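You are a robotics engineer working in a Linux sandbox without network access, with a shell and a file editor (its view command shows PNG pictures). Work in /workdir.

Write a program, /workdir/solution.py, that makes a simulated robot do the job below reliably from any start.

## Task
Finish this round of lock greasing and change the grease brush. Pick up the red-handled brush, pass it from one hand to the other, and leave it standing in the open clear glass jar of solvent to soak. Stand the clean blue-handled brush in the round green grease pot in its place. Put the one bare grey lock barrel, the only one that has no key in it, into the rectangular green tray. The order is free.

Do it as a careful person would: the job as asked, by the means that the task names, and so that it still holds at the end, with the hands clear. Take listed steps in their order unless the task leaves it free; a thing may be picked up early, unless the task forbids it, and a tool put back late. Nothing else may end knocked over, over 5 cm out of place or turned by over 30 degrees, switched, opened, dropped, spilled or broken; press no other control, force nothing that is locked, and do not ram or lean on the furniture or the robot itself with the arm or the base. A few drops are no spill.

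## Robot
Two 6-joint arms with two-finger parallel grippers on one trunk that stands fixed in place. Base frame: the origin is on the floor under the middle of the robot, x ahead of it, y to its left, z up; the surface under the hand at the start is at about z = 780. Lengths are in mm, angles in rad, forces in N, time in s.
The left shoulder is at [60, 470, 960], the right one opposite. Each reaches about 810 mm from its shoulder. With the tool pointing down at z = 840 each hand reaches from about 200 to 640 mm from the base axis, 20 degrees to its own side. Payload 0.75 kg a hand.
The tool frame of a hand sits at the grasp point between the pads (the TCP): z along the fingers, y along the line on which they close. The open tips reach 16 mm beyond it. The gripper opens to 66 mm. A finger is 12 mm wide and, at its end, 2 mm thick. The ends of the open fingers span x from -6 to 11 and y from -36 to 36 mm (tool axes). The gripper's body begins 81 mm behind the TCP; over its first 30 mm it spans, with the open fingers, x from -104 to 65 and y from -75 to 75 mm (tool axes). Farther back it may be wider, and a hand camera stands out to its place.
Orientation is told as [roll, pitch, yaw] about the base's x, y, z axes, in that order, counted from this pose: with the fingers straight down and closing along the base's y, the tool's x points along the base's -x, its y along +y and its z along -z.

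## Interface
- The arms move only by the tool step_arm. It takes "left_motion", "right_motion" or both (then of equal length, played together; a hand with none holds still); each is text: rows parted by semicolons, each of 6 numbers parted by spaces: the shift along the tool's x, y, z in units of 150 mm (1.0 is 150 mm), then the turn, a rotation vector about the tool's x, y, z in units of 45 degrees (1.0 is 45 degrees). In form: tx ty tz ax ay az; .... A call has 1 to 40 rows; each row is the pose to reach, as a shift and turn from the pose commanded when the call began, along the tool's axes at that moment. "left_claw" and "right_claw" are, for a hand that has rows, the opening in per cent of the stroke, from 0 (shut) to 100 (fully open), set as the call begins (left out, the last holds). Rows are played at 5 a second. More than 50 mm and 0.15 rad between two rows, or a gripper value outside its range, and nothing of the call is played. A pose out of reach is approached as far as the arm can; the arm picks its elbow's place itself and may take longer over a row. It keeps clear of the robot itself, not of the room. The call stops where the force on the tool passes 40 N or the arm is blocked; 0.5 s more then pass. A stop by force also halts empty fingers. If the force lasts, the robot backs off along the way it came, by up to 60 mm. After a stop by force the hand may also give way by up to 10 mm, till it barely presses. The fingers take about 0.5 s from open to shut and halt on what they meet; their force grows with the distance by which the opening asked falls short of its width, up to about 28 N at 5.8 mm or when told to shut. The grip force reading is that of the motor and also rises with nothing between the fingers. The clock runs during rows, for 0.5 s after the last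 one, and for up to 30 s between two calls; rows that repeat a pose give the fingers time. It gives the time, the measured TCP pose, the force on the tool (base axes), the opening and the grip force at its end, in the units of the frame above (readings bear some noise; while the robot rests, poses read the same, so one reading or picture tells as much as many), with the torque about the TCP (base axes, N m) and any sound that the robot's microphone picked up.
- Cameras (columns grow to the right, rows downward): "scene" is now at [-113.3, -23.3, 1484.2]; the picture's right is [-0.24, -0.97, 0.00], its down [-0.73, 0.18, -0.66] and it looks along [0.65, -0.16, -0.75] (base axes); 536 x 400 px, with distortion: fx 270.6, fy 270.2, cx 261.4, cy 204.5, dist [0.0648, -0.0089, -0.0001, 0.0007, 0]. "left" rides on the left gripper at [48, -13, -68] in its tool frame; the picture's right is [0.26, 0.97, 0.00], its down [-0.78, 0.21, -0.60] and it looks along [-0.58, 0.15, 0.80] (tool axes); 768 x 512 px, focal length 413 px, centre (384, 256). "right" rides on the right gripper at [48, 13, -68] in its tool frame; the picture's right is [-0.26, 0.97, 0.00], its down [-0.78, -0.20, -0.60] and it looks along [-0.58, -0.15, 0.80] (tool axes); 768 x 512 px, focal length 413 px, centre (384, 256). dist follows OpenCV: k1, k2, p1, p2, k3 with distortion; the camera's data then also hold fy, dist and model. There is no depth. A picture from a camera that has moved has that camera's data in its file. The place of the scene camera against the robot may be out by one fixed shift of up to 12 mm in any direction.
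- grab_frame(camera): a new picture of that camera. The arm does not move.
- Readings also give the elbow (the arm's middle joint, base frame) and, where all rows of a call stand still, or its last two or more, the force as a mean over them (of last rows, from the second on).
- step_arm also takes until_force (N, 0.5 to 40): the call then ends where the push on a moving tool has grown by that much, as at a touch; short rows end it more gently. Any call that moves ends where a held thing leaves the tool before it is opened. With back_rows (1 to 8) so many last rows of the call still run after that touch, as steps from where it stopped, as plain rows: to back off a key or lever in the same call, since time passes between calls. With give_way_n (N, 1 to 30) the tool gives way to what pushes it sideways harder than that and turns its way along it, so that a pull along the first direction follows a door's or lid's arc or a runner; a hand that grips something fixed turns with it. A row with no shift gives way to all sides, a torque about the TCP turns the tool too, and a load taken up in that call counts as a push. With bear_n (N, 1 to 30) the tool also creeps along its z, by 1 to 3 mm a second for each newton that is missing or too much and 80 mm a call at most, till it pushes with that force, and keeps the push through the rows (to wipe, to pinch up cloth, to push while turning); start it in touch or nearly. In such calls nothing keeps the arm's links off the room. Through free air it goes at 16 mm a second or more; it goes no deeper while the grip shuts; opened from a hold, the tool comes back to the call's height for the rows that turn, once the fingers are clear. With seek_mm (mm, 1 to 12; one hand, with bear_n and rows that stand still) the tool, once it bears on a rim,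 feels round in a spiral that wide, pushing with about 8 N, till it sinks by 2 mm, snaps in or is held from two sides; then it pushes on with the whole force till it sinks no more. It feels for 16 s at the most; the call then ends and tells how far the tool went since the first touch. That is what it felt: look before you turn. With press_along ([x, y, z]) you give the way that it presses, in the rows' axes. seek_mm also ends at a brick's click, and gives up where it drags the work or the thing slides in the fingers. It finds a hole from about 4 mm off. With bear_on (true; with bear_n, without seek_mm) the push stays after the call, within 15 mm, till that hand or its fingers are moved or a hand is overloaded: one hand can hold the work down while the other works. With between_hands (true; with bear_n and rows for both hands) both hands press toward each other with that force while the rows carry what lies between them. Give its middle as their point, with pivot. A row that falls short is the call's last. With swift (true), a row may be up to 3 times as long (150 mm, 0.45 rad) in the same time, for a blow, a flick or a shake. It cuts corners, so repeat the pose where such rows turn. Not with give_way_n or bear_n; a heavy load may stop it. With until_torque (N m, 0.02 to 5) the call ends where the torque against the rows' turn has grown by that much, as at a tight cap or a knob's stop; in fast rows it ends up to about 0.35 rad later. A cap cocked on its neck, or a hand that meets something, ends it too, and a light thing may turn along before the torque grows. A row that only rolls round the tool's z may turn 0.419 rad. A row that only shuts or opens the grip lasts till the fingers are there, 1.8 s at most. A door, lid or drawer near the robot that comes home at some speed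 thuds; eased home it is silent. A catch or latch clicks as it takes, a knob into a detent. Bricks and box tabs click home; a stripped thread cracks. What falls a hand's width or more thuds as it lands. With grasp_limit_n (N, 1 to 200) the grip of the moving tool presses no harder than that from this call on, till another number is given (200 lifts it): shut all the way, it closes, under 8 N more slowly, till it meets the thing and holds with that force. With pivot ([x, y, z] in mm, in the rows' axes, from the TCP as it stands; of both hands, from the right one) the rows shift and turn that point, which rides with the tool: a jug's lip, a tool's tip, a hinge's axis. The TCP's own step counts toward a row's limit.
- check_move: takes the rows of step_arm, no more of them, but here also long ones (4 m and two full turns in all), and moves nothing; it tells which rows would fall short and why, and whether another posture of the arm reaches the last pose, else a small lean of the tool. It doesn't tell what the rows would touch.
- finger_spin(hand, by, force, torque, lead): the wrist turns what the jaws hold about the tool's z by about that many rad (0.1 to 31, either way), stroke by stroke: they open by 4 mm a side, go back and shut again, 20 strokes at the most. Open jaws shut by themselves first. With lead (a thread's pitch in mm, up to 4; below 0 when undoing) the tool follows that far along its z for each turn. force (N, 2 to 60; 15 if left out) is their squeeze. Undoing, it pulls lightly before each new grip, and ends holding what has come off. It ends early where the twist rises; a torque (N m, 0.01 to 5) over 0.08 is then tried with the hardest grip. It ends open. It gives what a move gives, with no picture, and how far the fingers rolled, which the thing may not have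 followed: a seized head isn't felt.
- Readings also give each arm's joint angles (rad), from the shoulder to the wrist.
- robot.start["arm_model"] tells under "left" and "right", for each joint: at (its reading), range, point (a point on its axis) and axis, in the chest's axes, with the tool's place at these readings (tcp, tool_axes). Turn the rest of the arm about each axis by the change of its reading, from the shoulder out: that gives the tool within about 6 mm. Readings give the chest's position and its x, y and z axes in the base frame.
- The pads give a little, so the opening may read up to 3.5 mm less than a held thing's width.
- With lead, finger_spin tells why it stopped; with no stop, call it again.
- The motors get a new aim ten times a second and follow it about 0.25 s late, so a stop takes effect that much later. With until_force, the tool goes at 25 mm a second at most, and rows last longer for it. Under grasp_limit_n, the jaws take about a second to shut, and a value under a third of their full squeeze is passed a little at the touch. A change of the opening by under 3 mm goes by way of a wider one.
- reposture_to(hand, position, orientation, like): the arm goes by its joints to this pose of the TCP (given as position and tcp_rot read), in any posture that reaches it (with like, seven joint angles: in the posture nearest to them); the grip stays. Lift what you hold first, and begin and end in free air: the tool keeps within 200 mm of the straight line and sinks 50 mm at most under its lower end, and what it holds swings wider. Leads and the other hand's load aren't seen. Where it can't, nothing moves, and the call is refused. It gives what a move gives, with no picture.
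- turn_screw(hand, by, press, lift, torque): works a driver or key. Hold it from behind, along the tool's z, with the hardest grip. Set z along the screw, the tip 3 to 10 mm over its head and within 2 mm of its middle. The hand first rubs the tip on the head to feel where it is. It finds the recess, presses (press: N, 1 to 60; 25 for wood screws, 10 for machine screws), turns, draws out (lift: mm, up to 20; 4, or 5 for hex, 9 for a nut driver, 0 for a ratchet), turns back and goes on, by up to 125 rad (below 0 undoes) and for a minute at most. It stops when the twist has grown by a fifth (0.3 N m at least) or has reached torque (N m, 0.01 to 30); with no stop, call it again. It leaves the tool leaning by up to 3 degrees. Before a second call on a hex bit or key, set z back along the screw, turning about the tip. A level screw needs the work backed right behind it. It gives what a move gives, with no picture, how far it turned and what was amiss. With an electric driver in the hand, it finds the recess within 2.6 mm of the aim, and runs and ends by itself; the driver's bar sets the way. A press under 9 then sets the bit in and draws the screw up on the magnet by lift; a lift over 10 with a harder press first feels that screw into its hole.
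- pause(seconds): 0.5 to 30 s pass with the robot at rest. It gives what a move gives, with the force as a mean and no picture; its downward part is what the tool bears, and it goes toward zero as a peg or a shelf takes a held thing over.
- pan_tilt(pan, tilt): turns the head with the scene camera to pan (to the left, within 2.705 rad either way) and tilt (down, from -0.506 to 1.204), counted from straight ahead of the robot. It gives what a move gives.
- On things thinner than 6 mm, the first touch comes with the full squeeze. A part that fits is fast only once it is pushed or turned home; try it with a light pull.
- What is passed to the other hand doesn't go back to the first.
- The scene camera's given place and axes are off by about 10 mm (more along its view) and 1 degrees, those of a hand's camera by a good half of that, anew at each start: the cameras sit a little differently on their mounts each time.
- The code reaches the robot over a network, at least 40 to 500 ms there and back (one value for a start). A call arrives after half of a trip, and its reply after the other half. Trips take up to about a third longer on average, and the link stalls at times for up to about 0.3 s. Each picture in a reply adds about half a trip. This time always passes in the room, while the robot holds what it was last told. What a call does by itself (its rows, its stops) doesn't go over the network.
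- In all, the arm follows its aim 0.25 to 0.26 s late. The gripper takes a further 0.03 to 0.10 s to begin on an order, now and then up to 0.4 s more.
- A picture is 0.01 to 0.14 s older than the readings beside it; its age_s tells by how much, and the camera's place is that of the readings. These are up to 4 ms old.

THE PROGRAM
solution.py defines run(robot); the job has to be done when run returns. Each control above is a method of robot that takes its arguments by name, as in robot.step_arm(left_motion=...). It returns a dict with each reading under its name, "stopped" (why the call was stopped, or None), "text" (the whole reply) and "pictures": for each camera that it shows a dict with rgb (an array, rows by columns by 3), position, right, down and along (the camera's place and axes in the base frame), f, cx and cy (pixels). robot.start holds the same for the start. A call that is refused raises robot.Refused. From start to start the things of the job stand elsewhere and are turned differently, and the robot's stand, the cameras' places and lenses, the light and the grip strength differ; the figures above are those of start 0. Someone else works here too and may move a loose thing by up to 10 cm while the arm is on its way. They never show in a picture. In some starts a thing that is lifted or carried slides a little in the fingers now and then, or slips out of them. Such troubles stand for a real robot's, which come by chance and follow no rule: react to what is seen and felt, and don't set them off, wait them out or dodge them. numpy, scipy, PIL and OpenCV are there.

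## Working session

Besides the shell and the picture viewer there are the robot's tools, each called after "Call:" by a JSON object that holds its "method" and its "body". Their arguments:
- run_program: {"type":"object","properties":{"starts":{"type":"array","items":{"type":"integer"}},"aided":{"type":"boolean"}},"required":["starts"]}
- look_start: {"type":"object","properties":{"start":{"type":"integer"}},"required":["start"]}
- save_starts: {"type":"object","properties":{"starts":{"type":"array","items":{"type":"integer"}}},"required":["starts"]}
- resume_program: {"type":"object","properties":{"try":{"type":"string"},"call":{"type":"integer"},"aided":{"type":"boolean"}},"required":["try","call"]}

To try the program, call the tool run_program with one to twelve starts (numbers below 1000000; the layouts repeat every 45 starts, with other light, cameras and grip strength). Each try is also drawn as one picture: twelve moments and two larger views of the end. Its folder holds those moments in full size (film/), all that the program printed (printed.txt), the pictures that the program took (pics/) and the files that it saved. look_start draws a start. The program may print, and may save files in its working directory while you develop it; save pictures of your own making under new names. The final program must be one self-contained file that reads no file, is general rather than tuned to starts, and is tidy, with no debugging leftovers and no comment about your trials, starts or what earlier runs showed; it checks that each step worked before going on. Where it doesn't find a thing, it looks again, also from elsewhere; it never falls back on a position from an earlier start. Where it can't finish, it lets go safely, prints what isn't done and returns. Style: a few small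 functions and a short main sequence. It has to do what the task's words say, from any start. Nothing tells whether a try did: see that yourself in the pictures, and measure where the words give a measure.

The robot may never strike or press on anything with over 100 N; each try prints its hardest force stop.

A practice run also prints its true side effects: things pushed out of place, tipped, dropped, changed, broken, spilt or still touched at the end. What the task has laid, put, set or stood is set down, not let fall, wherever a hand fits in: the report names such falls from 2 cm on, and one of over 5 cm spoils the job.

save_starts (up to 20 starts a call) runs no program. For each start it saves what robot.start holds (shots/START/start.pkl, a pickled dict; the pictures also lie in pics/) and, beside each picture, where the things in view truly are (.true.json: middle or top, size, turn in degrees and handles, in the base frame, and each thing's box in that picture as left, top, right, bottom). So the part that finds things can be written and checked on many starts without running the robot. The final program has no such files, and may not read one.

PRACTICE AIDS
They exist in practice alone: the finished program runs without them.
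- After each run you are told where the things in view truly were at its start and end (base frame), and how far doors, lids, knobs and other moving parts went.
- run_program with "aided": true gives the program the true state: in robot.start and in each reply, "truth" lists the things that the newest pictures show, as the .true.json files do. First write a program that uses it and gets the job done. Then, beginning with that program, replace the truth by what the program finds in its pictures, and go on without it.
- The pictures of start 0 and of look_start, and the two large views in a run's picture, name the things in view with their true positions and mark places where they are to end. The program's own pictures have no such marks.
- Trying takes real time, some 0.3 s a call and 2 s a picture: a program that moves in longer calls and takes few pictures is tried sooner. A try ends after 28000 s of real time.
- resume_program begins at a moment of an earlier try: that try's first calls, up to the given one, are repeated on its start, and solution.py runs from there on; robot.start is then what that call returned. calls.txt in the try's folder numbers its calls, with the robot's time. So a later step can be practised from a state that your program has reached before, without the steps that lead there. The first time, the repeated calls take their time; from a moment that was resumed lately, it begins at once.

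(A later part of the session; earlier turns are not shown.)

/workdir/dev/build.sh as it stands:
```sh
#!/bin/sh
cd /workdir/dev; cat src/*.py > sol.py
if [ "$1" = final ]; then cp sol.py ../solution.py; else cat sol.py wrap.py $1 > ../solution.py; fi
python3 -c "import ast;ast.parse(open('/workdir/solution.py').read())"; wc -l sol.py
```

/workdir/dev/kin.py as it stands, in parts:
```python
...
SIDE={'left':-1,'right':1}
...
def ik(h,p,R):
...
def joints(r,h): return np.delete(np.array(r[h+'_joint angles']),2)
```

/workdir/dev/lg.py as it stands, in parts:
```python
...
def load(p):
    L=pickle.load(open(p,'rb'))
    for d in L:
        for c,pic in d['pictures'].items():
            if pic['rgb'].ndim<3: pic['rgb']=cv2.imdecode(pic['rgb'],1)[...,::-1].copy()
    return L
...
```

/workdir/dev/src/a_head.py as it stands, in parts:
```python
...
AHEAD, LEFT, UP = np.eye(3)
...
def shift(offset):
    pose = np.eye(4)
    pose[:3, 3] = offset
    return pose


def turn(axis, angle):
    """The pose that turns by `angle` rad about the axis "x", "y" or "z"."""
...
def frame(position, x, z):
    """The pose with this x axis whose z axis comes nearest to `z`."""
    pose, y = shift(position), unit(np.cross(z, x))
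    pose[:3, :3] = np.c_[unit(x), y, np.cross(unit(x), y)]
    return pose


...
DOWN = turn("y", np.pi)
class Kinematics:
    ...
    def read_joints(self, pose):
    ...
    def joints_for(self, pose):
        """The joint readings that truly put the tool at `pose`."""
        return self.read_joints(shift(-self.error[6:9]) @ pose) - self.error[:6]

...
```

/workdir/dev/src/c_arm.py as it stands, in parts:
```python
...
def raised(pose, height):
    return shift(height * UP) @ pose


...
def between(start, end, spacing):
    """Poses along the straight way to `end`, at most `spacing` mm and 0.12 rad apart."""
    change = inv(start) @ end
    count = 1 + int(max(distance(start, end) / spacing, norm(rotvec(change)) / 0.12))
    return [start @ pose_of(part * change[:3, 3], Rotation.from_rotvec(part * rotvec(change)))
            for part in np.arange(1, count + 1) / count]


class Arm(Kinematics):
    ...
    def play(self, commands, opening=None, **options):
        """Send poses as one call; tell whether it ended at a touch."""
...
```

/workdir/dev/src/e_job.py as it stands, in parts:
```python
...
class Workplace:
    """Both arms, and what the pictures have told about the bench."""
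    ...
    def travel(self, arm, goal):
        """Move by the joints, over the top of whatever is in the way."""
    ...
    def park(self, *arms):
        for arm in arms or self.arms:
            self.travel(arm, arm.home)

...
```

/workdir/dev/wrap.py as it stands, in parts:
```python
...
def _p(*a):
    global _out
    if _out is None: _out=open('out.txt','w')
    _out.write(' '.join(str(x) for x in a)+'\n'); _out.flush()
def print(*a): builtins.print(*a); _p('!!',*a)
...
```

```bash
cd /workdir; grep -v "o66\|PIC\|find .* 12 \|find .* 1[01] " runs/011_start0/out.txt | cut -c1-215 | sed -n 20,135p
```

```text
  choose right barrel_grasps 40.7 [ 564.7 -137.4  796.1] x[-3.9  9.1 -1.7] z[ 2.3 -0.9 -9.7] 36 0.1s
  find barrel 1 0.56 (array([ 566., -140.,  786.]), 135, 0) true ([566.0, -136.0, 786.0], 112.0, 88, [779.0, 794.0]) 0.3s
  choose right barrel_grasps 34.0 [ 564.  -138.   795.9] x[-6.1  6.1 -5. ] z[ 3.5 -3.5 -8.7] 36 0.1s
82 r t212.8 n4 o36 [ 564.3 -134.   830.4] low32.2 lag [ 0.6  4.3 12.5] 0.5 F [3. 4. 5.] w 36.1    
83 r t214.1 n1  [ 561.3 -142.   802.4] low4.0 lag [-1.7  0.5 -2.9] 1.0 F [-11. -11.  -2.] w 36.1    
84 r t215.1 n1  [ 564.6 -139.4  814.3] low16.1 lag [-1.1 -0.9 -6.6] 1.2 F [-12. -11.  -2.] w 36.1    
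85 r t216.8 n15  [ 565.5 -138.9  815.3] low17.1 lag [-0.2 -0.4  0. ] 0.9 F [ 7.  5. -0.] w 36.1 TOUCH {'until_force': 6}  
86 r t218.3 n15  [ 565.5 -138.8  814.8] low16.6 lag [-0.2 -0.3  0. ] 0.9 F [ 4.  4. -1.] w 36.1 TOUCH {'until_force': 6}  
87 r t219.7 n15  [ 565.  -139.1  812.8] low14.6 lag [-0.7 -0.6  0. ] 0.9 F [-15. -14.  -1.] w 36.1 TOUCH {'until_force': 6}  
88 r t220.9 n2  [ 562.8 -140.3  829.7] low31.1 lag [ -1.3  -2.2 -11.2] 1.5 F [-8. -8. -5.] w 36.1    
89 r t222.3 n3  [ 539.7 -118.4  858.6] low59.8 lag [ -1.3  -3.3 -18.6] 2.4 F [-0. -0. -8.] w 36.1    
!! Looking again: something is in the right hand's way.
  choose left barrel_grasps inf None None 0.0s
  choose right barrel_grasps 40.1 [ 564.7 -137.4  796.1] x[-3.9  9.1 -1.7] z[ 2.3 -0.9 -9.7] 36 0.1s
== pick_up right barrel
  choose right barrel_grasps 40.1 [ 564.7 -137.4  796.1] x[-3.9  9.1 -1.7] z[ 2.3 -0.9 -9.7] 36 0.1s
  find barrel 1 0.57 (array([ 566., -140.,  786.]), 135, 0) true ([566.0, -136.0, 786.0], 112.0, 88, [779.0, 794.0]) 0.3s
  choose right barrel_grasps 33.6 [ 564.  -138.   795.9] x[-6.1  6.1 -5. ] z[ 3.5 -3.5 -8.7] 36 0.1s
127 r t321.9 n4 o36 [ 563.  -134.9  831.6] low33.5 lag [-0.8  3.4 13.7] 0.5 F [-7. -6.  5.] w 35.8    
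128 r t323.1 n1  [ 564.2 -138.1  815.8] low17.7 lag [-0.1  3.4 11.7] 0.6 F [5. 5. 4.] w 35.8    
129 r t324.1 n1  [ 564.2 -139.3  814.8] low16.6 lag [0.  2.  8.5] 0.6 F [-18. -16.   2.] w 35.8    
130 r t326.1 n15  [ 565.  -138.5  814.7] low16.5 lag [0.8 2.8 0. ] 0.6 F [-17. -17.  -1.] w 35.8 TOUCH {'until_force': 6}  
131 r t327.7 n15  [ 565.4 -138.6  815.6] low17.4 lag [1.2 2.7 0. ] 0.5 F [-14. -12.  -1.] w 35.8 TOUCH {'until_force': 6}  
132 r t329.2 n15  [ 566.1 -138.1  817.1] low18.9 lag [1.9 3.2 0. ] 0.6 F [-3. -3.  0.] w 35.8 TOUCH {'until_force': 6}  
133 r t330.4 n2  [ 562.7 -139.1  826.4] low28.0 lag [ -1.4  -1.  -14.4] 1.0 F [-6. -5. -6.] w 35.8    
134 r t331.8 n3  [ 540.9 -116.7  857.6] low59.1 lag [ -0.2  -1.7 -19.6] 1.4 F [ 0. -0. -8.] w 35.8    
!! Looking again: something is in the right hand's way.
  choose left barrel_grasps inf None None 0.0s
  choose right barrel_grasps 40.5 [ 564.7 -137.4  796.1] x[-3.9  9.1 -1.7] z[ 2.3 -0.9 -9.7] 36 0.1s
== pick_up right barrel
  choose right barrel_grasps 40.5 [ 564.7 -137.4  796.1] x[-3.9  9.1 -1.7] z[ 2.3 -0.9 -9.7] 36 0.1s
  find barrel 1 0.62 (array([ 566., -138.,  786.]), 135, 0) true ([566.0, -136.0, 786.0], 112.0, 88, [779.0, 794.0]) 0.3s
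  choose right barrel_grasps 40.0 [ 563.4 -135.4  795.6] x[-5.8  5.8 -5.7] z[ 4.1 -4.1 -8.2] 36 0.1s
172 r t431.5 n4 o36 [ 564.6 -131.8  826.2] low28.0 lag [1.4 3.8 8.7] 1.0 F [-16. -14.   3.] w 35.9    
173 r t432.5 n1  [ 564.7 -133.9  818.9] low20.7 lag [3.1 5.5 9.9] 1.5 F [5. 5. 4.] w 35.9    
174 r t433.6 n1  [ 564.1 -136.1  815.5] low17.5 lag [3.8 4.7 7.7] 1.3 F [6. 5. 2.] w 35.9    
175 r t435.3 n15  [ 561.8 -138.3  811. ] low12.7 lag [1.4 2.5 0. ] 0.6 F [-14. -15.  -1.] w 35.9 TOUCH {'until_force': 6}  
176 r t436.6 n13  [ 560.5 -139.4  807.7] low9.3 lag [0.  1.4 0. ] 0.6 F [15. 15. -1.] w 35.9 TOUCH {'until_force': 6}  
177 r t438.0 n12  [ 560.5 -139.4  806.2] low7.9 lag [0.  1.4 0. ] 0.6 F [-5. -4.  0.] w 35.9 TOUCH {'until_force': 6}  
178 r t439.2 n2  [ 562.2 -135.6  828.5] low30.2 lag [ -1.2  -0.1 -12.1] 1.1 F [11. 11. -4.] w 35.9    
179 r t440.6 n3  [ 535.9 -111.7  854.1] low55.6 lag [ -1.3  -2.7 -19.8] 1.5 F [ 2.  1. -8.] w 35.9    
!! Looking again: something is in the right hand's way.
  choose left barrel_grasps inf None None 0.0s
  choose right barrel_grasps 39.8 [ 564.7 -137.4  796.1] x[-3.9  9.1 -1.7] z[ 2.3 -0.9 -9.7] 36 0.1s
== pick_up right barrel
  choose right barrel_grasps 39.8 [ 564.7 -137.4  796.1] x[-3.9  9.1 -1.7] z[ 2.3 -0.9 -9.7] 36 0.1s
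  find barrel 1 0.62 (array([ 566., -138.,  786.]), 135, 0) true ([566.0, -136.0, 786.0], 112.0, 88, [779.0, 794.0]) 0.3s
  choose right barrel_grasps 39.3 [ 563.4 -135.4  795.6] x[-5.8  5.8 -5.7] z[ 4.1 -4.1 -8.2] 36 0.1s
217 r t541.1 n4 o36 [ 564.3 -130.3  829.8] low31.4 lag [ 1.1  5.3 12.3] 1.5 F [2. 3. 5.] w 36.2    
218 r t542.1 n1  [ 564.3 -135.   818.5] low20.5 lag [ 2.3  5.9 13.1] 1.6 F [3. 3. 5.] w 36.2    
219 r t543.9 n17  [ 562.7 -137.   811. ] low12.9 lag [0.6 3.8 0. ] 1.2 F [8. 6. 0.] w 36.2 TOUCH {'until_force': 6}  
220 r t545.0 n13  [ 563.3 -136.9  814.4] low16.3 lag [1.2 4.  0. ] 1.1 F [-12. -10.   2.] w 36.2 TOUCH {'until_force': 6}  
221 r t546.3 n15  [ 563.2 -137.1  815.9] low17.8 lag [1.1 3.8 0. ] 1.0 F [-1. -2.  0.] w 36.2 TOUCH {'until_force': 6}  
222 r t547.7 n2  [ 562.1 -136.3  827.2] low28.9 lag [ -1.3  -0.9 -13.4] 1.2 F [21. 20. -4.] w 36.2    
223 r t549.1 n3  [ 535.5 -111.4  856.4] low58.0 lag [ -1.7  -2.4 -17.5] 1.3 F [-0. -3. -7.] w 36.2    
!! Looking again: something is in the right hand's way.
  choose left barrel_grasps inf None None 0.0s
  choose right barrel_grasps 40.5 [ 564.7 -137.4  796.1] x[-3.9  9.1 -1.7] z[ 2.3 -0.9 -9.7] 36 0.1s
== pick_up right barrel
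  choose right barrel_grasps 40.5 [ 564.7 -137.4  796.1] x[-3.9  9.1 -1.7] z[ 2.3 -0.9 -9.7] 36 0.1s
  find barrel 1 0.65 (array([ 566., -138.,  786.]), 135, 0) true ([566.0, -136.0, 786.0], 112.0, 88, [779.0, 794.0]) 0.4s
  choose right barrel_grasps 40.0 [ 563.4 -135.4  795.6] x[-5.8  5.8 -5.7] z[ 4.1 -4.1 -8.2] 36 0.1s
261 r t650.3 n4 o36 [ 562.7 -130.9  827.9] low29.6 lag [-0.6  4.6 10.4] 1.3 F [2. 3. 6.] w 36.1    
262 r t651.3 n1  [ 563.7 -136.8  814.4] low16.3 lag [-0.2  3.3  7.2] 1.3 F [-20. -21.   3.] w 36.1    
263 r t652.3 n1  [ 565.1 -136.1  816. ] low18.0 lag [1.5 2.6 5.6] 1.5 F [-22. -22.   2.] w 36.1    
264 r t655.0 n16  [ 565.3 -135.3  803.9] low5.9 lag [1.8 3.4 0. ] 1.0 F [14. 11. -1.] w 36.1 TOUCH {'until_force': 6}  
265 r t656.2 n10  [ 564.2 -136.6  801.8] low3.6 lag [0.6 2.1 0. ] 0.8 F [-7. -7.  0.] w 36.1 TOUCH {'until_force': 6}  
266 r t657.2 n1  [ 563.4 -137.3  800.3] low2.0 lag [-0.2  1.4 -2.5] 0.8 F [16. 15. -1.] w 36.1    
267 r t658.8 n3 o0 [ 562.5 -138.1  798.8] low0.7 lag [-1.2  0.6 -4. ] 0.8 F [10. 10.  1.] w 13.2    
268 r t660.0 n2  [ 561.  -137.9  820.9] low22.7 lag [ -2.5  -2.5 -19.7] 1.8 F [ 9.  9. -9.] w 13.2    ([562.0, -138.0, 810.0], 46.0, 90, [801.0, 819.0])
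269 r t661.4 n3  [ 537.3 -110.1  856.5] low58.3 lag [  0.3  -1.  -17.4] 1.3 F [ 0. -1. -8.] w 13.2    ([538.0, -110.0, 845.0], 47.0, 90, [836.0, 854.0])
== put_in_tray right
  choose right set_downs 66.1 [565.4   8.3 798.8] x[-0.4  9.3  3.5] z[ 3.6  3.4 -8.7] 21.2 2.8s
270 r t668.7 n18  [543.9 -10.9 893.9] low96.7 lag [ 2.   3.2 13.9] 1.4 F [3. 3. 6.] w 13.2    ([549.0, -1.0, 889.0], -93.0, 142, [871.0, 908.0])
  choose left viewpoints -44.8 [ 449.6  127.5 1025.5] x[-5.   8.7 -0. ] z[  0.  -0. -10.] 66 0.0s
  find tray 1 0.95 (array([578.,  -2., 780.]), 160, 0) true ([579.0, -3.0, 797.0], 161.0, 0, [780.0, 815.0]) 0.2s
  choose right set_downs 64.0 [565.4   8.3 798.8] x[-0.4  9.3  3.5] z[ 3.6  3.4 -8.7] 21.2 2.7s
274 r t679.9 n2  [543.2 -11.2 889.7] low92.5 lag [1.3 2.9 9.7] 1.1 F [-2. -4.  3.] w 13.2    ([549.0, -2.0, 885.0], -93.0, 142, [867.0, 904.0])
275 r t681.5 n4  [567.1  10.1 838.8] low41.6 lag [ 1.6  1.8 10.1] 0.8 F [-23. -20.   1.] w 13.2    ([573.0, 20.0, 834.0], -94.0, 141, [816.0, 853.0])
276 r t682.5 n1  [564.5   8.6 827.3] low30.1 lag [0.8 2.3 8.6] 0.7 F [8. 7. 3.] w 13.2    ([571.0, 18.0, 823.0], -93.0, 141, [804.0, 841.0])
277 r t683.5 n1  [564.6   8.8 827. ] low29.8 lag [0.  2.7 6.9] 0.8 F [-21. -20.   1.] w 13.2    ([571.0, 18.0, 822.0], -93.0, 141, [804.0, 841.0])
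278 r t685.4 n18  [564.5   8.4 822.9] low25.7 lag [-0.1  2.4  0. ] 0.5 F [ 4.  3. -1.] w 13.2 TOUCH {'until_force': 6}  ([570.0, 18.0, 818.0], -93.0, 141, [800.0, 837.0])
279 r t687.0 n16  [564.    7.9 824.5] low27.3 lag [-0.6  1.9  0. ] 0.3 F [11. 10.  1.] w 13.2 TOUCH {'until_force': 6}  ([570.0, 17.0, 820.0], -93.0, 141, [801.0, 838.0])
280 r t688.2 n16  [564.    7.8 823. ] low25.8 lag [-0.6  1.8  0. ] 0.3 F [-16. -14.  -1.] w 13.2 TOUCH {'until_force': 6}  ([570.0, 17.0, 818.0], -93.0, 141, [800.0, 837.0])
281 r t689.4 n2  [565.5   9.3 845.6] low48.3 lag [-0.   1.1  1.9] 0.3 F [-16. -14.  -1.] w 13.2    ([571.0, 19.0, 841.0], -93.0, 141, [822.0, 860.0])
282 r t690.8 n3  [540.3 -14.  863.9] low66.6 lag [ -1.6   0.3 -16.1] 1.5 F [24. 22. -3.] w 13.2    ([546.0, -5.0, 859.0], -92.0, 141, [841.0, 877.0])
!! Looking again: something is in the right hand's way.
285 r t703.1 n24  [ 365.1 -321.7 1089.3] low292.1 lag [ 2.3  2.6 -0.9] 1.2 F [12.  5.  5.] w 13.2    ([359.0, -318.0, 1080.0], 0.0, 118, [1065.0, 1095.0])
286 r t705.7 n9  [ 253.7 -405.5 1101. ] low304.6 lag [ 1.3 -0.2  0.5] 1.6 F [10.  4.  6.] w 13.2    ([246.0, -404.0, 1092.0], 28.0, 123, [1076.0, 1108.0])
302 r t746.0 n14  [ 331.  -194.  1066.9] low270.7 lag [-1.3 -2.9  6.8] 0.8 F [ -8. -11.  -4.] w 13.1    ([325.0, -193.0, 1058.0], 23.0, 124, [1042.0, 1074.0])
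304 r t750.4 n15  [ 332.4  -33.  1049.4] low253.2 lag [ 0.1 -2.   9.4] 1.6 F [-14. -22. -12.] w 13.1    ([327.0, -32.0, 1041.0], 21.0, 123, [1024.0, 1057.0])
306 r t754.3 n13  [ 440.5  -62.9 1023.8] low231.1 lag [-2.  -2.  13.8] 1.4 F [3. 1. 6.] w 12.5    ([435.0, -52.0, 1024.0], -51.0, 173, [1007.0, 1041.0])
308 r t758.1 n12  [ 445.2  -81.2 1005.8] low209.4 lag [  3.1  -0.1 -14.1] 1.5 F [ 9.  8. -2.] w 12.5    ([447.0, -72.0, 997.0], -84.0, 133, [981.0, 1014.0])
310 r t764.3 n24  [ 463.3 -170.2 1011.4] low215.1 lag [ 2.5  1.5 -8.5] 1.0 F [13. 10. -0.] w 12.5    ([460.0, -176.0, 1002.0], 54.0, 123, [987.0, 1017.0])
311 r t766.3 n6  [ 465.2 -189.7 1011.2] low215.0 lag [ 3.1  1.3 -8.7] 1.1 F [20. 14.  5.] w 12.5    ([465.0, -198.0, 1002.0], 84.0, 124, [986.0, 1017.0])
313 r t770.6 n14  [ 481.3 -103.2 1020.9] low228.2 lag [-0.9 -2.  11. ] 1.3 F [-13. -18.  -3.] w 12.5    ([494.0, -110.0, 1021.0], 153.0, 174, [1003.0, 1038.0])
315 r t776.8 n24  [ 325.6 -376.  1104.6] low307.6 lag [ 3.7 -0.4  0.1] 0.7 F [11.  7.  5.] w 12.5    ([320.0, -381.0, 1095.0], 52.0, 123, [1079.0, 1112.0])
316 r t779.0 n7  [ 253.7 -405.7 1103.2] low306.9 lag [ 1.3 -0.4  2.7] 1.3 F [11.  4.  6.] w 12.5    ([246.0, -405.0, 1093.0], 12.0, 123, [1078.0, 1109.0])
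== put_in_tray right
  choose right set_downs 60.6 [564.9  12.1 800.9] x[-6.3 -6.  -5. ] z[ 3.6  3.5 -8.7] 20.5 2.5s
317 r t790.6 n24  [536.7 -56.4 936.1] low137.9 lag [ 1.  -1.8  9.2] 0.6 F [-17. -14.  -2.] w 12.2    ([539.0, -57.0, 923.0], 46.0, 95, [915.0, 932.0])
318 r t792.2 n4  [541.9 -13.9 891.7] low93.6 lag [ 0.4 -3.5  9.6] 0.3 F [-18. -16.   0.] w 12.2    ([545.0, -15.0, 879.0], 90.0, 91, [871.0, 887.0])
  choose left viewpoints -44.8 [ 447.6  127.5 1025.5] x[-5.   8.7 -0. ] z[  0.  -0. -10.] 66 0.0s
  find tray 1 0.95 (array([578.,  -2., 780.]), 160, 0) true ([579.0, -3.0, 797.0], 161.0, 0, [780.0, 815.0]) 0.2s
  choose right set_downs 70.7 [565.4   8.3 798.8] x[-0.4  9.3  3.5] z[ 3.6  3.4 -8.7] 20.2 3.2s
322 r t808.3 n23  [541.1 -12.5 883.9] low86.9 lag [-0.8  1.7  3.9] 0.4 F [-3. -3. -0.] w 12.1    ([548.0, -4.0, 876.0], -110.0, 138, [857.0, 895.0])
323 r t809.9 n4  [567.8  11.8 841.4] low44.4 lag [ 2.3  3.6 12.7] 0.9 F [-23. -21.   2.] w 12.2    ([575.0, 20.0, 834.0], -110.0, 139, [815.0, 853.0])
324 r t811.0 n1  [562.2   6.4 813.2] low16.1 lag [-0.4  2.4 -3. ] 0.7 F [19. 16. -1.] w 12.1    ([569.0, 15.0, 805.0], -109.0, 137, [786.0, 824.0])
325 r t812.1 n1  [564.3   7.1 820.6] low23.5 lag [ -1.5   1.3 -11.1] 1.6 F [ 2.  2. -5.] w 12.1    ([571.0, 15.0, 812.0], -110.0, 138, [794.0, 831.0])
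326 r t813.3 n14  [565.4   7.8 817.9] low20.9 lag [-0.3  1.9  0. ] 1.1 F [16. 14.  1.] w 12.1 TOUCH {'until_force': 6}  ([572.0, 16.0, 810.0], -110.0, 138, [791.0, 829.0])
327 r t814.5 n13  [564.6   7.5 809.4] low12.4 lag [-0.9  1.4  0. ] 1.0 F [ 2.  0. -0.] w 12.1 TOUCH {'until_force': 6}  ([572.0, 16.0, 801.0], -110.0, 138, [783.0, 820.0])
328 r t815.7 n9  [565.5   8.3 809.2] low12.2 lag [0.1 2.1 0. ] 0.4 F [1. 2. 0.] w 12.1 TOUCH {'until_force': 6}  ([573.0, 16.0, 801.0], -110.0, 138, [782.0, 820.0])
329 r t816.9 n2  [567.2  10.4 844. ] low47.0 lag [1.8 2.2 0.3] 0.4 F [-17. -16.  -1.] w 12.1    ([574.0, 19.0, 836.0], -110.0, 138, [817.0, 855.0])
330 r t818.3 n3  [540.5 -12.7 857.7] low60.6 lag [ -1.3   1.6 -22.3] 1.7 F [24. 22. -3.] w 12.1    ([547.0, -4.0, 849.0], -109.0, 138, [831.0, 868.0])
!! Looking again: something is in the right hand's way.
== lay_on_bench right
```

View /workdir/runs/011_start0/film.png

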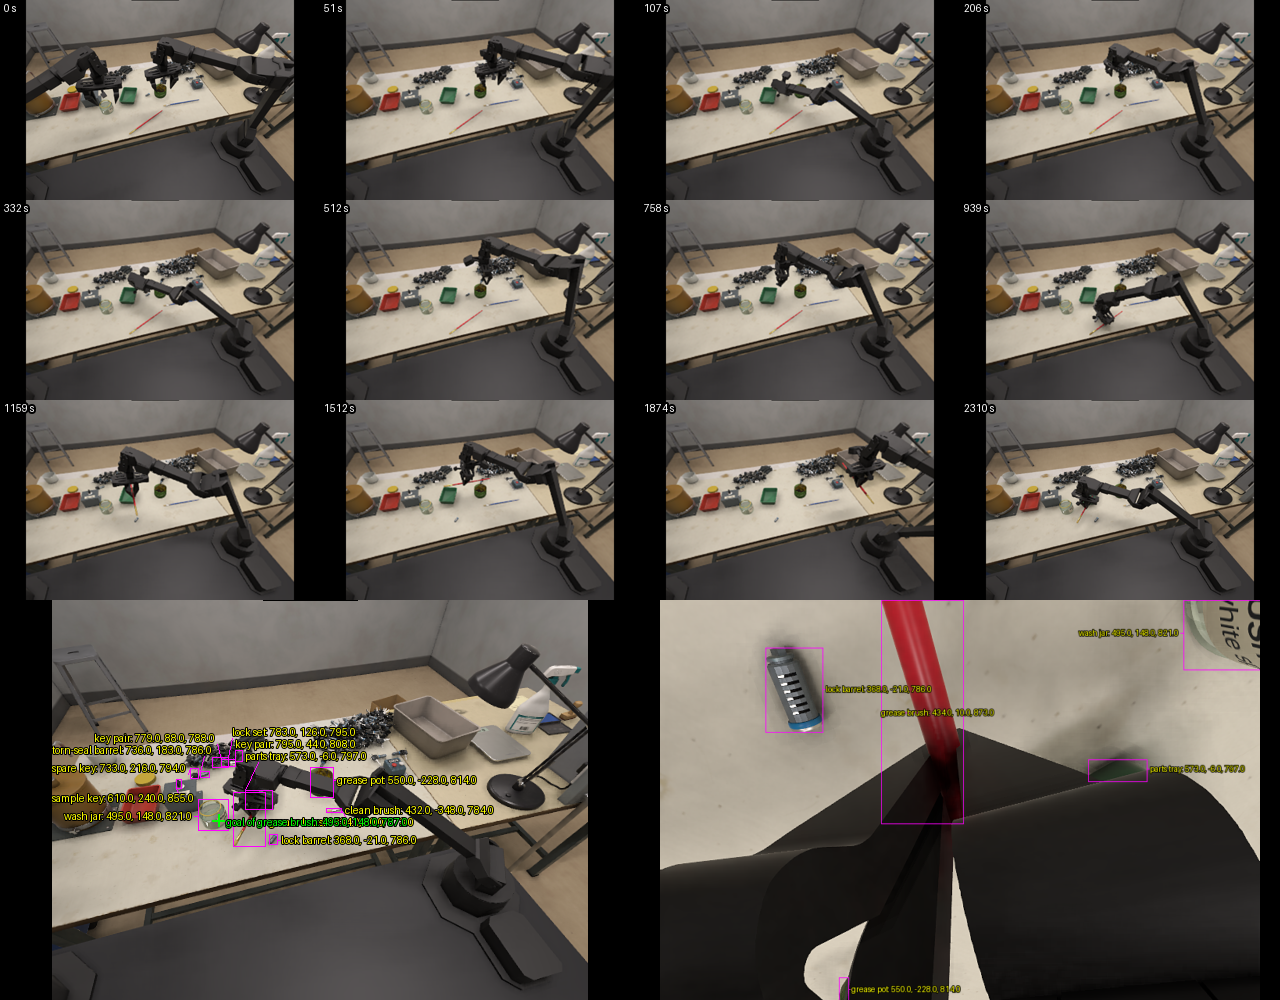

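```bash
cd /workdir; grep -v "o66\|PIC\|find .* 12 \|find .* 1[01] " runs/011_start0/out.txt | cut -c1-215 | sed -n 135,200p
```

```text
== lay_on_bench right
  choose right set_downs 157.9 [392.4  -2.5 798. ] x[-1.7  9.9 -0. ] z[  0.  -0. -10.] 20.1 0.2s
333 r t827.7 n9  [396.   -3.  887.9] low91.9 lag [ 3.6 -0.6 -0.1] 0.7 F [-1. -1. -1.] w 12.1    ([398.0, 3.0, 876.0], -80.0, 121, [862.0, 891.0])
334 r t829.1 n3  [394.6   0.2 838.6] low42.5 lag [ 2.2  2.6 10.6] 1.2 F [3. 2. 4.] w 12.1    ([397.0, 6.0, 827.0], -80.0, 121, [812.0, 842.0])
335 r t830.1 n1  [392.8  -2.  826. ] low30.0 lag [2.8 3.2 8.5] 1.2 F [-10. -13.   1.] w 12.1    ([395.0, 4.0, 815.0], -79.0, 121, [800.0, 829.0])
336 r t831.1 n1  [391.8  -3.2 825.3] low29.2 lag [2.1 2.5 5.8] 0.8 F [1. 3. 2.] w 12.1    ([394.0, 2.0, 814.0], -78.0, 120, [799.0, 828.0])
337 r t832.8 n19  [391.1  -4.2 822.8] low26.7 lag [1.4 1.5 0. ] 0.6 F [-13. -17.  -2.] w 12.1 TOUCH {'until_force': 6}  ([393.0, 1.0, 811.0], -78.0, 120, [797.0, 826.0])
338 r t834.1 n18  [391.   -4.3 822.4] low26.3 lag [1.3 1.4 0. ] 0.5 F [5. 5. 0.] w 12.1 TOUCH {'until_force': 6}  ([393.0, 1.0, 811.0], -78.0, 120, [796.0, 825.0])
339 r t835.5 n18  [390.9  -4.3 822.3] low26.2 lag [1.2 1.4 0. ] 0.5 F [ 2.  3. -1.] w 12.1 TOUCH {'until_force': 6}  ([393.0, 1.0, 811.0], -78.0, 120, [796.0, 825.0])
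340 r t836.8 n2  [392.3  -3.1 832.8] low36.7 lag [ -0.1  -0.6 -10.2] 0.7 F [11. 14. -3.] w 12.1    ([394.0, 2.0, 821.0], -78.0, 120, [806.0, 836.0])
341 r t838.2 n3  [391.4  -4.2 867.1] low70.8 lag [ -1.   -1.7 -21. ] 1.5 F [ 0.  2. -9.] w 12.1    ([393.0, 1.0, 855.0], -77.0, 119, [841.0, 870.0])
!! Could not clear the right hand: something is in the right hand's way.
343 r t845.0 n24  [ 345.  -313.2 1093. ] low296.7 lag [ 4.2 -0.3 -4.8] 0.9 F [13.  8.  4.] w 12.2    ([341.0, -311.0, 1081.0], -16.0, 118, [1066.0, 1095.0])
344 r t847.8 n10  [ 254.1 -406.  1097.2] low300.9 lag [ 1.7 -0.7 -3.3] 1.2 F [10.  5.  6.] w 12.2    ([250.0, -405.0, 1085.0], 7.0, 118, [1070.0, 1099.0])
360 r t887.4 n11  [ 324.2 -252.5 1063.9] low267.7 lag [-2.  -5.8  3.9] 1.1 F [-9. -8. -5.] w 12.2    ([321.0, -252.0, 1052.0], 0.0, 119, [1037.0, 1066.0])
362 r t891.7 n15  [ 345.5  -69.1 1045.5] low249.2 lag [-0.8 -2.5  5.5] 1.4 F [-14. -18. -10.] w 12.2    ([343.0, -68.0, 1033.0], -1.0, 119, [1019.0, 1047.0])
364 r t895.6 n13  [ 455.   -97.1 1017.2] low224.5 lag [-1.3 -0.5  7.2] 0.8 F [-21. -10.  -4.] w 12.3    ([450.0, -87.0, 1011.0], -55.0, 169, [994.0, 1029.0])
366 r t899.4 n12  [ 456.5 -116.4 1005.2] low208.7 lag [  0.5   0.3 -14.7] 1.7 F [14. 10.  1.] w 12.3    ([458.0, -111.0, 993.0], -87.0, 128, [977.0, 1009.0])
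368 r t905.5 n24  [ 459.9 -222.9 1009.9] low213.6 lag [  0.7   1.4 -10.4] 1.2 F [19. 11.  4.] w 12.2    ([460.0, -224.0, 997.0], 48.0, 118, [982.0, 1011.0])
369 r t907.5 n6  [ 457.4 -245.8 1009.5] low213.4 lag [  1.3   0.8 -10.3] 1.2 F [19. 10.  3.] w 11.7    ([458.0, -245.0, 995.0], 79.0, 119, [980.0, 1009.0])
371 r t913.1 n21  [ 475.2 -157.1 1019.5] low226.7 lag [-0.9 -0.3  9.6] 2.0 F [0. 1. 5.] w 11.6    ([487.0, -163.0, 1008.0], 150.0, 169, [991.0, 1026.0])
373 r t919.2 n24  [ 277.3 -399.7 1096.1] low299.3 lag [ 1.3 -0.5 -3.2] 1.3 F [10.  5.  5.] w 11.7    ([281.0, -399.0, 1080.0], 25.0, 118, [1065.0, 1094.0])
374 r t920.6 n3  [ 253.7 -405.6 1097.6] low301.2 lag [ 1.3 -0.3 -3. ] 1.1 F [10.  5.  6.] w 11.7    ([257.0, -404.0, 1081.0], 7.0, 119, [1066.0, 1095.0])
  choose left brush_grasps 10.1 [329.9 -66.6 794.2] x[-4.5  8.9 -1. ] z[ 0.5 -0.9 -9.9] 32 0.0s
  choose right brush_grasps 7.0 [330.3 -67.5 794. ] x[-4.5  8.9  0. ] z[  0.   0. -10.] 32 0.0s
== pick_up right red brush 110
  choose right brush_grasps 7.0 [330.3 -67.5 794. ] x[-4.5  8.9  0. ] z[  0.   0. -10.] 32 0.0s
375 r t928.9 n24  [338.  -83.7 905.4] low109.3 lag [ 2.1 -3.1  7.3] 0.7 F [-10. -13.   0.] w 11.7    ([342.0, -86.0, 888.0], -61.0, 120, [874.0, 903.0])
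376 r t930.1 n2  [332.1 -68.2 890.2] low94.1 lag [ 1.7 -0.7  6.2] 0.9 F [ -8. -14.   2.] w 11.7    ([336.0, -70.0, 873.0], -64.0, 120, [859.0, 888.0])
  find red brush 1 0.54 (array([339.3, -84.3, 784. ]), 116, 0) true ([341.0, -83.0, 784.0], 117.0, 0, [780.0, 788.0]) 0.0s
  choose right brush_grasps 1.7 [331.3 -68.1 794. ] x[-4.4  9.   0. ] z[  0.   0. -10.] 32 0.0s
378 r t931.8 n2  [332.4 -67.8 890.3] low94.2 lag [1.1 0.3 6.3] 0.9 F [-6. -9.  1.] w 11.7    ([336.0, -70.0, 873.0], -65.0, 120, [859.0, 888.0])
379 r t933.4 n4 o32 [334.5 -65.1 828.1] low31.6 lag [ 3.3  3.  12.1] 1.7 F [1. 2. 5.] w 31.7    ([368.0, -21.0, 786.0], 48.0, 88, [776.0, 797.0])
380 r t934.5 n1  [332.6 -68.5 814.5] low18.4 lag [ 4.8  2.9 10.4] 1.7 F [-2. -4.  4.] w 31.7    ([368.0, -21.0, 786.0], 48.0, 88, [776.0, 797.0])
381 r t935.5 n1  [331.3 -68.8 813.1] low17.0 lag [4.9 2.2 7.4] 1.6 F [-1. -3.  2.] w 31.7    ([368.0, -21.0, 786.0], 48.0, 88, [776.0, 797.0])
382 r t938.9 n15  [330.5 -66.4 796.4] low0.4 lag [4.3 4.5 0. ] 1.5 F [1. 2. 2.] w 31.5 TOUCH {'until_force': 6}  ([368.0, -21.0, 786.0], 48.0, 88, [776.0, 797.0])
383 r t939.9 n1  [330.4 -66.4 796.5] low0.5 lag [ 4.2  4.5 -0.9] 1.5 F [ 0.  1. -1.] w 31.6    ([368.0, -21.0, 786.0], 48.0, 88, [776.0, 797.0])
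384 r t941.5 n3 o0 [330.  -66.9 796.6] low0.6 lag [ 3.8  4.  -0.8] 1.3 F [ 2.  4. -0.] w 5.3    ([368.0, -21.0, 786.0], 48.0, 88, [776.0, 797.0])
385 r t942.9 n3  [330.8 -67.8 823. ] low27.0 lag [ -0.3   0.2 -16. ] 0.3 F [ 2.  3. -8.] w 5.3    ([341.0, -83.0, 811.0], 117.0, 39, [804.0, 819.0])
386 r t944.3 n3  [331.  -68.2 867.8] low71.7 lag [ -0.1  -0.2 -16.2] 0.4 F [ 0.  1. -9.] w 5.3    ([342.0, -84.0, 856.0], 117.0, 39, [848.0, 864.0])
== hand_over right
  choose right offerings 4.3 [400. -60. 930.] x[10.  0.  0.] z[ 0.   8.7 -5. ] 66 0.2s
388 r t951.3 n24  [342.8 -41.4 898.1] low104.6 lag [ -1.3   1.9 -10.7] 0.8 F [14. 10. -6.] w 5.3    ([330.0, -43.0, 886.0], 35.0, 17, [845.0, 927.0])
389 r t954.3 n11  [396.9 -57.4 920.5] low130.4 lag [-2.6  2.5 -9.6] 1.1 F [14.  9. -6.] w 5.3    ([382.0, -49.0, 915.0], 1.0, 21, [909.0, 921.0])
  choose left takings 1.0 [336.7 -43.8 916.4] x[10.   0.1  0. ] z[ 0.1 -8.6 -5.1] 66 0.0s
  find red brush 1 0.55 (array([378.6, -50.5, 916.5]), 1, 0) true ([383.0, -50.0, 916.0], 1.0, 21, [910.0, 923.0]) 0.0s
  hold [112.3   0.    9.2] x[10.   0.   0.1] z[-0.1  0.  10. ]
  choose left takings -5.7 [346.8 -47.8 918.7] x[10.   0.2 -0.1] z[ 0.2 -8.6 -5.1] 66 0.0s
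394 l t967.7 n4  [345.9 -20.  928.8] low112.1 lag [-0.4  2.  -5.4] 0.8 F [-8. 11.  3.] w 66.1    
395 l t968.7 n1  [347.1 -22.3 930.2] low113.5 lag [ 0.5  1.6 -9.4] 1.5 F [-6. 10.  1.] w 66.1    
396 l t969.7 n1  [348.2 -24.3 933. ] low116.4 lag [  2.4  -0.7 -10.6] 1.1 F [ 5. -3.  1.] w 66.1    
397 l t970.9 n2  [346.3 -46.9 922.7] low106.1 lag [ 0.1  2.6 -5.8] 0.9 F [-9. 13.  3.] w 66.1    
398 l t972.0 n1  [347.  -47.8 917.8] low101.2 lag [ 0.3  2.6 -6.7] 0.8 F [-9. 12.  2.] w 66.1    
399 l t973.8 n3 o0 [347.4 -48.5 918. ] low128.7 lag [ 0.7  1.9 -6.5] 0.7 F [-7.  8.  5.] w 2.4    
400 l t975.2 n2 o8 [347.2 -48.4 917.7] low125.6 lag [ 0.5  2.  -6.8] 0.8 F [-8. 12.  3.] w 8.7    
402 l t978.6 n5  [347.   34.7 949.9] low133.4 lag [  1.8  -3.4 -20.4] 2.0 F [  9. -11.  -6.] w 65.4    
!! Looking again: the left hand missed the red brush.
405 r t994.3 n24  [ 335.1 -156.  1012.5] low218.8 lag [ 2.3  1.4 -7. ] 1.1 F [12.  9. -3.] w 5.3    ([334.0, -162.0, 995.0], 86.0, 48, [903.0, 1087.0])
406 r t998.9 n19  [ 253.1 -406.5 1092.3] low296.0 lag [ 0.8 -1.1 -8.1] 2.3 F [10.  4.  4.] w 5.3    ([270.0, -404.0, 1085.0], -178.0, 38, [1071.0, 1099.0])
422 r t1039.5 n15  [ 363.5 -215.1 1060.3] low264.1 lag [-4.8 -5.3  0.3] 1.6 F [-11.  -9.  -5.] w 5.3    ([382.0, -214.0, 1054.0], -180.0, 41, [1040.0, 1067.0])
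424 r t1043.8 n15  [ 368.   -52.9 1046. ] low249.8 lag [-0.4 -3.1  6. ] 1.8 F [-15. -22. -11.] w 5.3    ([388.0, -52.0, 1039.0], -180.0, 41, [1025.0, 1052.0])
426 r t1047.7 n13  [ 456.8 -100.2 1017.2] low224.5 lag [-1.3 -0.5  7.2] 2.4 F [-0. -0.  5.] w 5.3    ([463.0, -104.0, 999.0], 128.0, 61, [898.0, 1101.0])
428 r t1052.3 n16  [ 476.9 -101.4 1027.4] low231.0 lag [-1.4 -1.6  7.5] 2.1 F [-23. -16. -11.] w 5.3    ([480.0, -117.0, 1017.0], 90.0, 42, [989.0, 1046.0])
430 r t1058.6 n24  [ 498.8 -187.9 1005.5] low209.2 lag [  1.9   2.5 -14.3] 1.2 F [24. 15.  4.] w 5.3    ([511.0, -174.0, 999.0], -130.0, 41, [985.0, 1014.0])
431 r t1060.6 n6  [ 500. -207. 1005.] low208.9 lag [  1.9   2.8 -14.7] 1.2 F [18. 10.  0.] w 5.3    ([504.0, -190.0, 998.0], -100.0, 40, [986.0, 1011.0])
433 r t1065.0 n15  [ 517.8 -119.2 1017.9] low225.1 lag [-0.4  0.6  7.9] 2.4 F [1. 3. 5.] w 5.3    ([515.0, -117.0, 1000.0], -33.0, 57, [899.0, 1101.0])
```

```bash
cd /workdir/dev; cat > x1.py <<'E'
def _run(robot):
    w=Workplace(robot); w.park(); a=w.arms[1]; w.clutter=np.zeros((1,3))
    def rep():
        _p('      jl',(a.read_joints(a.command)-a.joints)*1000)
    for P in (shift([420,-20,960])@DOWN, frame([560,-228,1040],-UP,turn('z',-.2)[:3,0])):
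        for sp in (1,3,8):
            w.travel(a,a.joints_for(P)); rep()
            a.play(between(a.command,raised(a.command,-35),sp*2)); rep()
            for k in range(4):
                a.play(between(a.command,raised(a.command,-5.9),sp)); rep()
        for d in (AHEAD,-AHEAD,LEFT,-LEFT):
            for k in range(3):
                a.play(between(a.command,shift(3.9*d)@a.command,2)); rep()
    _p(robot.check_move(right_motion='0 0 0 0 0 0')['text'])
    w.travel(a,a.joints_for(shift([400,-30,830])@DOWN))
    for k in range(2):
        a.play([a.command]*12,bear_n=2); rep()
    a.play([a.command]*2); rep()
    a.play([raised(a.command,40)]); rep()
    a.play(between(a.command,raised(a.command,-30),2)); rep()
    w.park()
E
./build.sh x1.py; python3 - <<'E'
from lg import *
import glob
np.set_printoptions(precision=0,suppress=True,linewidth=200)
for f in sorted(glob.glob('../runs/008*/log.pkl')):
    L=pickle.load(open(f,'rb'));o=[]
    for h in SIDE:
        D=np.array([ik(h,*d['cmd'][h])[0]-joints(d,h) for d in L[1:] if h+'_motion' in d['kw']])*1000
        o+=[D.min(0),D.max(0)]
    print(f[8:20],*o)
E
```

```text
977 sol.py
008_start0/l [ -1. -35. -16. -16.  -8.  -5.] [21. 16. 13.  0.  5. 25.] [ -4. -37.  -7. -10. -11.  -4.] [ 5. 11. 15.  9. 18. 11.]
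008_start18/ [ -3. -26. -24. -19. -13.  -8.] [20. 24. 18.  5. 11. 21.] [ -4. -39.  -3. -10. -12.  -8.] [ 8.  5. 15. 10. 11. 11.]
008_start2/l [ -3. -27. -20. -17. -11.  -5.] [18. 21. 11. -1. 11. 16.] [ -5. -37. -14.  -7. -12.  -8.] [ 3. 10. 16. 16.  9.  9.]
008_start36/ [ -3. -34. -29. -19.  -6.  -3.] [18. 24. 16.  0. 15. 18.] [ -4. -37. -22.  -3. -10. -15.] [ 4. 15. 16. 17. 11.  7.]
008_start39/ [ -2. -33. -20. -16. -16.  -3.] [16. 21. 22.  3. 11. 20.] [ -4. -35. -12. -10. -10.  -5.] [11. 10. 14. 12.  9. 12.]
008_start4/l [ -3. -28. -10. -16. -10.  -4.] [11. 16.  9.  2.  7. 14.] [ -3. -36.  -5. -12. -16.  -7.] [11. 11. 17.  9.  6. 16.]
008_start48/ [ -2. -34. -17. -16. -11.  -7.] [14. 24. 15.  5.  7. 14.] [ -5. -41.  -7.  -9. -17.  -4.] [ 6.  7. 30.  7.  4.  6.]
008_start5/l [ -5. -39. -26.  -6. -10.  -5.] [ 5. 21. 22. 14. 13.  9.] [ -5. -34. -29. -16.  -7.  -4.] [14. 24. 16.  3. 16. 16.]
008_start8/l [ -3. -30.  -9. -16. -11.  -6.] [13. 15. 16.  5.  7. 14.] [ -5. -40.  -7.  -7. -14. -10.] [ 7.  5. 21. 12.  6.  7.]
```

Call:
{"method": "run_program", "body": {"starts": [0], "aided": true}}

```text
start 0: the program ran to its end; ended at 142 s after 75 calls; force stops 0; side effects: none; picture: runs/012_start0/film.png
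truly, at the start (base frame, mm): grease brush middle [341.0, -83.0, 784.0], turned 117.0 degrees; wash jar middle [495.0, 148.0, 821.0], turned 1.0 degrees; clean brush middle [432.0, -348.0, 784.0], turned 88.0 degrees; grease pot middle [550.0, -228.0, 814.0], turned 119.0 degrees; lock barrel middle [566.0, -136.0, 786.0], turned 112.0 degrees; parts tray middle [579.0, -3.0, 797.0], turned 161.0 degrees; sample key middle [610.0, 240.0, 855.0], turned 90.0 degrees; test lock middle [610.0, 246.0, 832.0], turned to 0.0 degrees (shut 0.0, open 90.0)
truly, at the end (base frame, mm): grease brush middle [341.0, -83.0, 784.0], turned 117.0 degrees; wash jar middle [495.0, 148.0, 821.0], turned 1.0 degrees; clean brush middle [432.0, -348.0, 784.0], turned 88.0 degrees; grease pot middle [550.0, -228.0, 814.0], turned 119.0 degrees; lock barrel middle [566.0, -136.0, 786.0], turned 112.0 degrees; parts tray middle [579.0, -3.0, 797.0], turned 161.0 degrees; zero key middle [554.0, -514.0, 830.0], slid to -0.0 (shut 0.0, open 6.0); count key middle [554.0, -543.0, 830.0], slid to -0.0 (shut 0.0, open 6.0); grease pump middle [657.0, 550.0, 976.0], slid to -0.0 (shut 0.0, open 22.0)
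truly, parts that move: test lock turns from 0 (shut) to 90 (open) degrees: 0 at the start, 0 to 0 on the way, 0 at the end; grease pump slides from 0 (shut) to 22 (open) mm: -0 at the start, -0 to -0 on the way, -0 at the end; zero key slides from 0 (shut) to 6 (open) mm: -0 at the start, -0 to -0 on the way, -0 at the end; spare key turns from -30 (shut) to 150 (open) degrees: -0 at the start, -0 to -0 on the way, -0 at the end; count key slides from 0 (shut) to 6 (open) mm: -0 at the start, -0 to -0 on the way, -0 at the end
```

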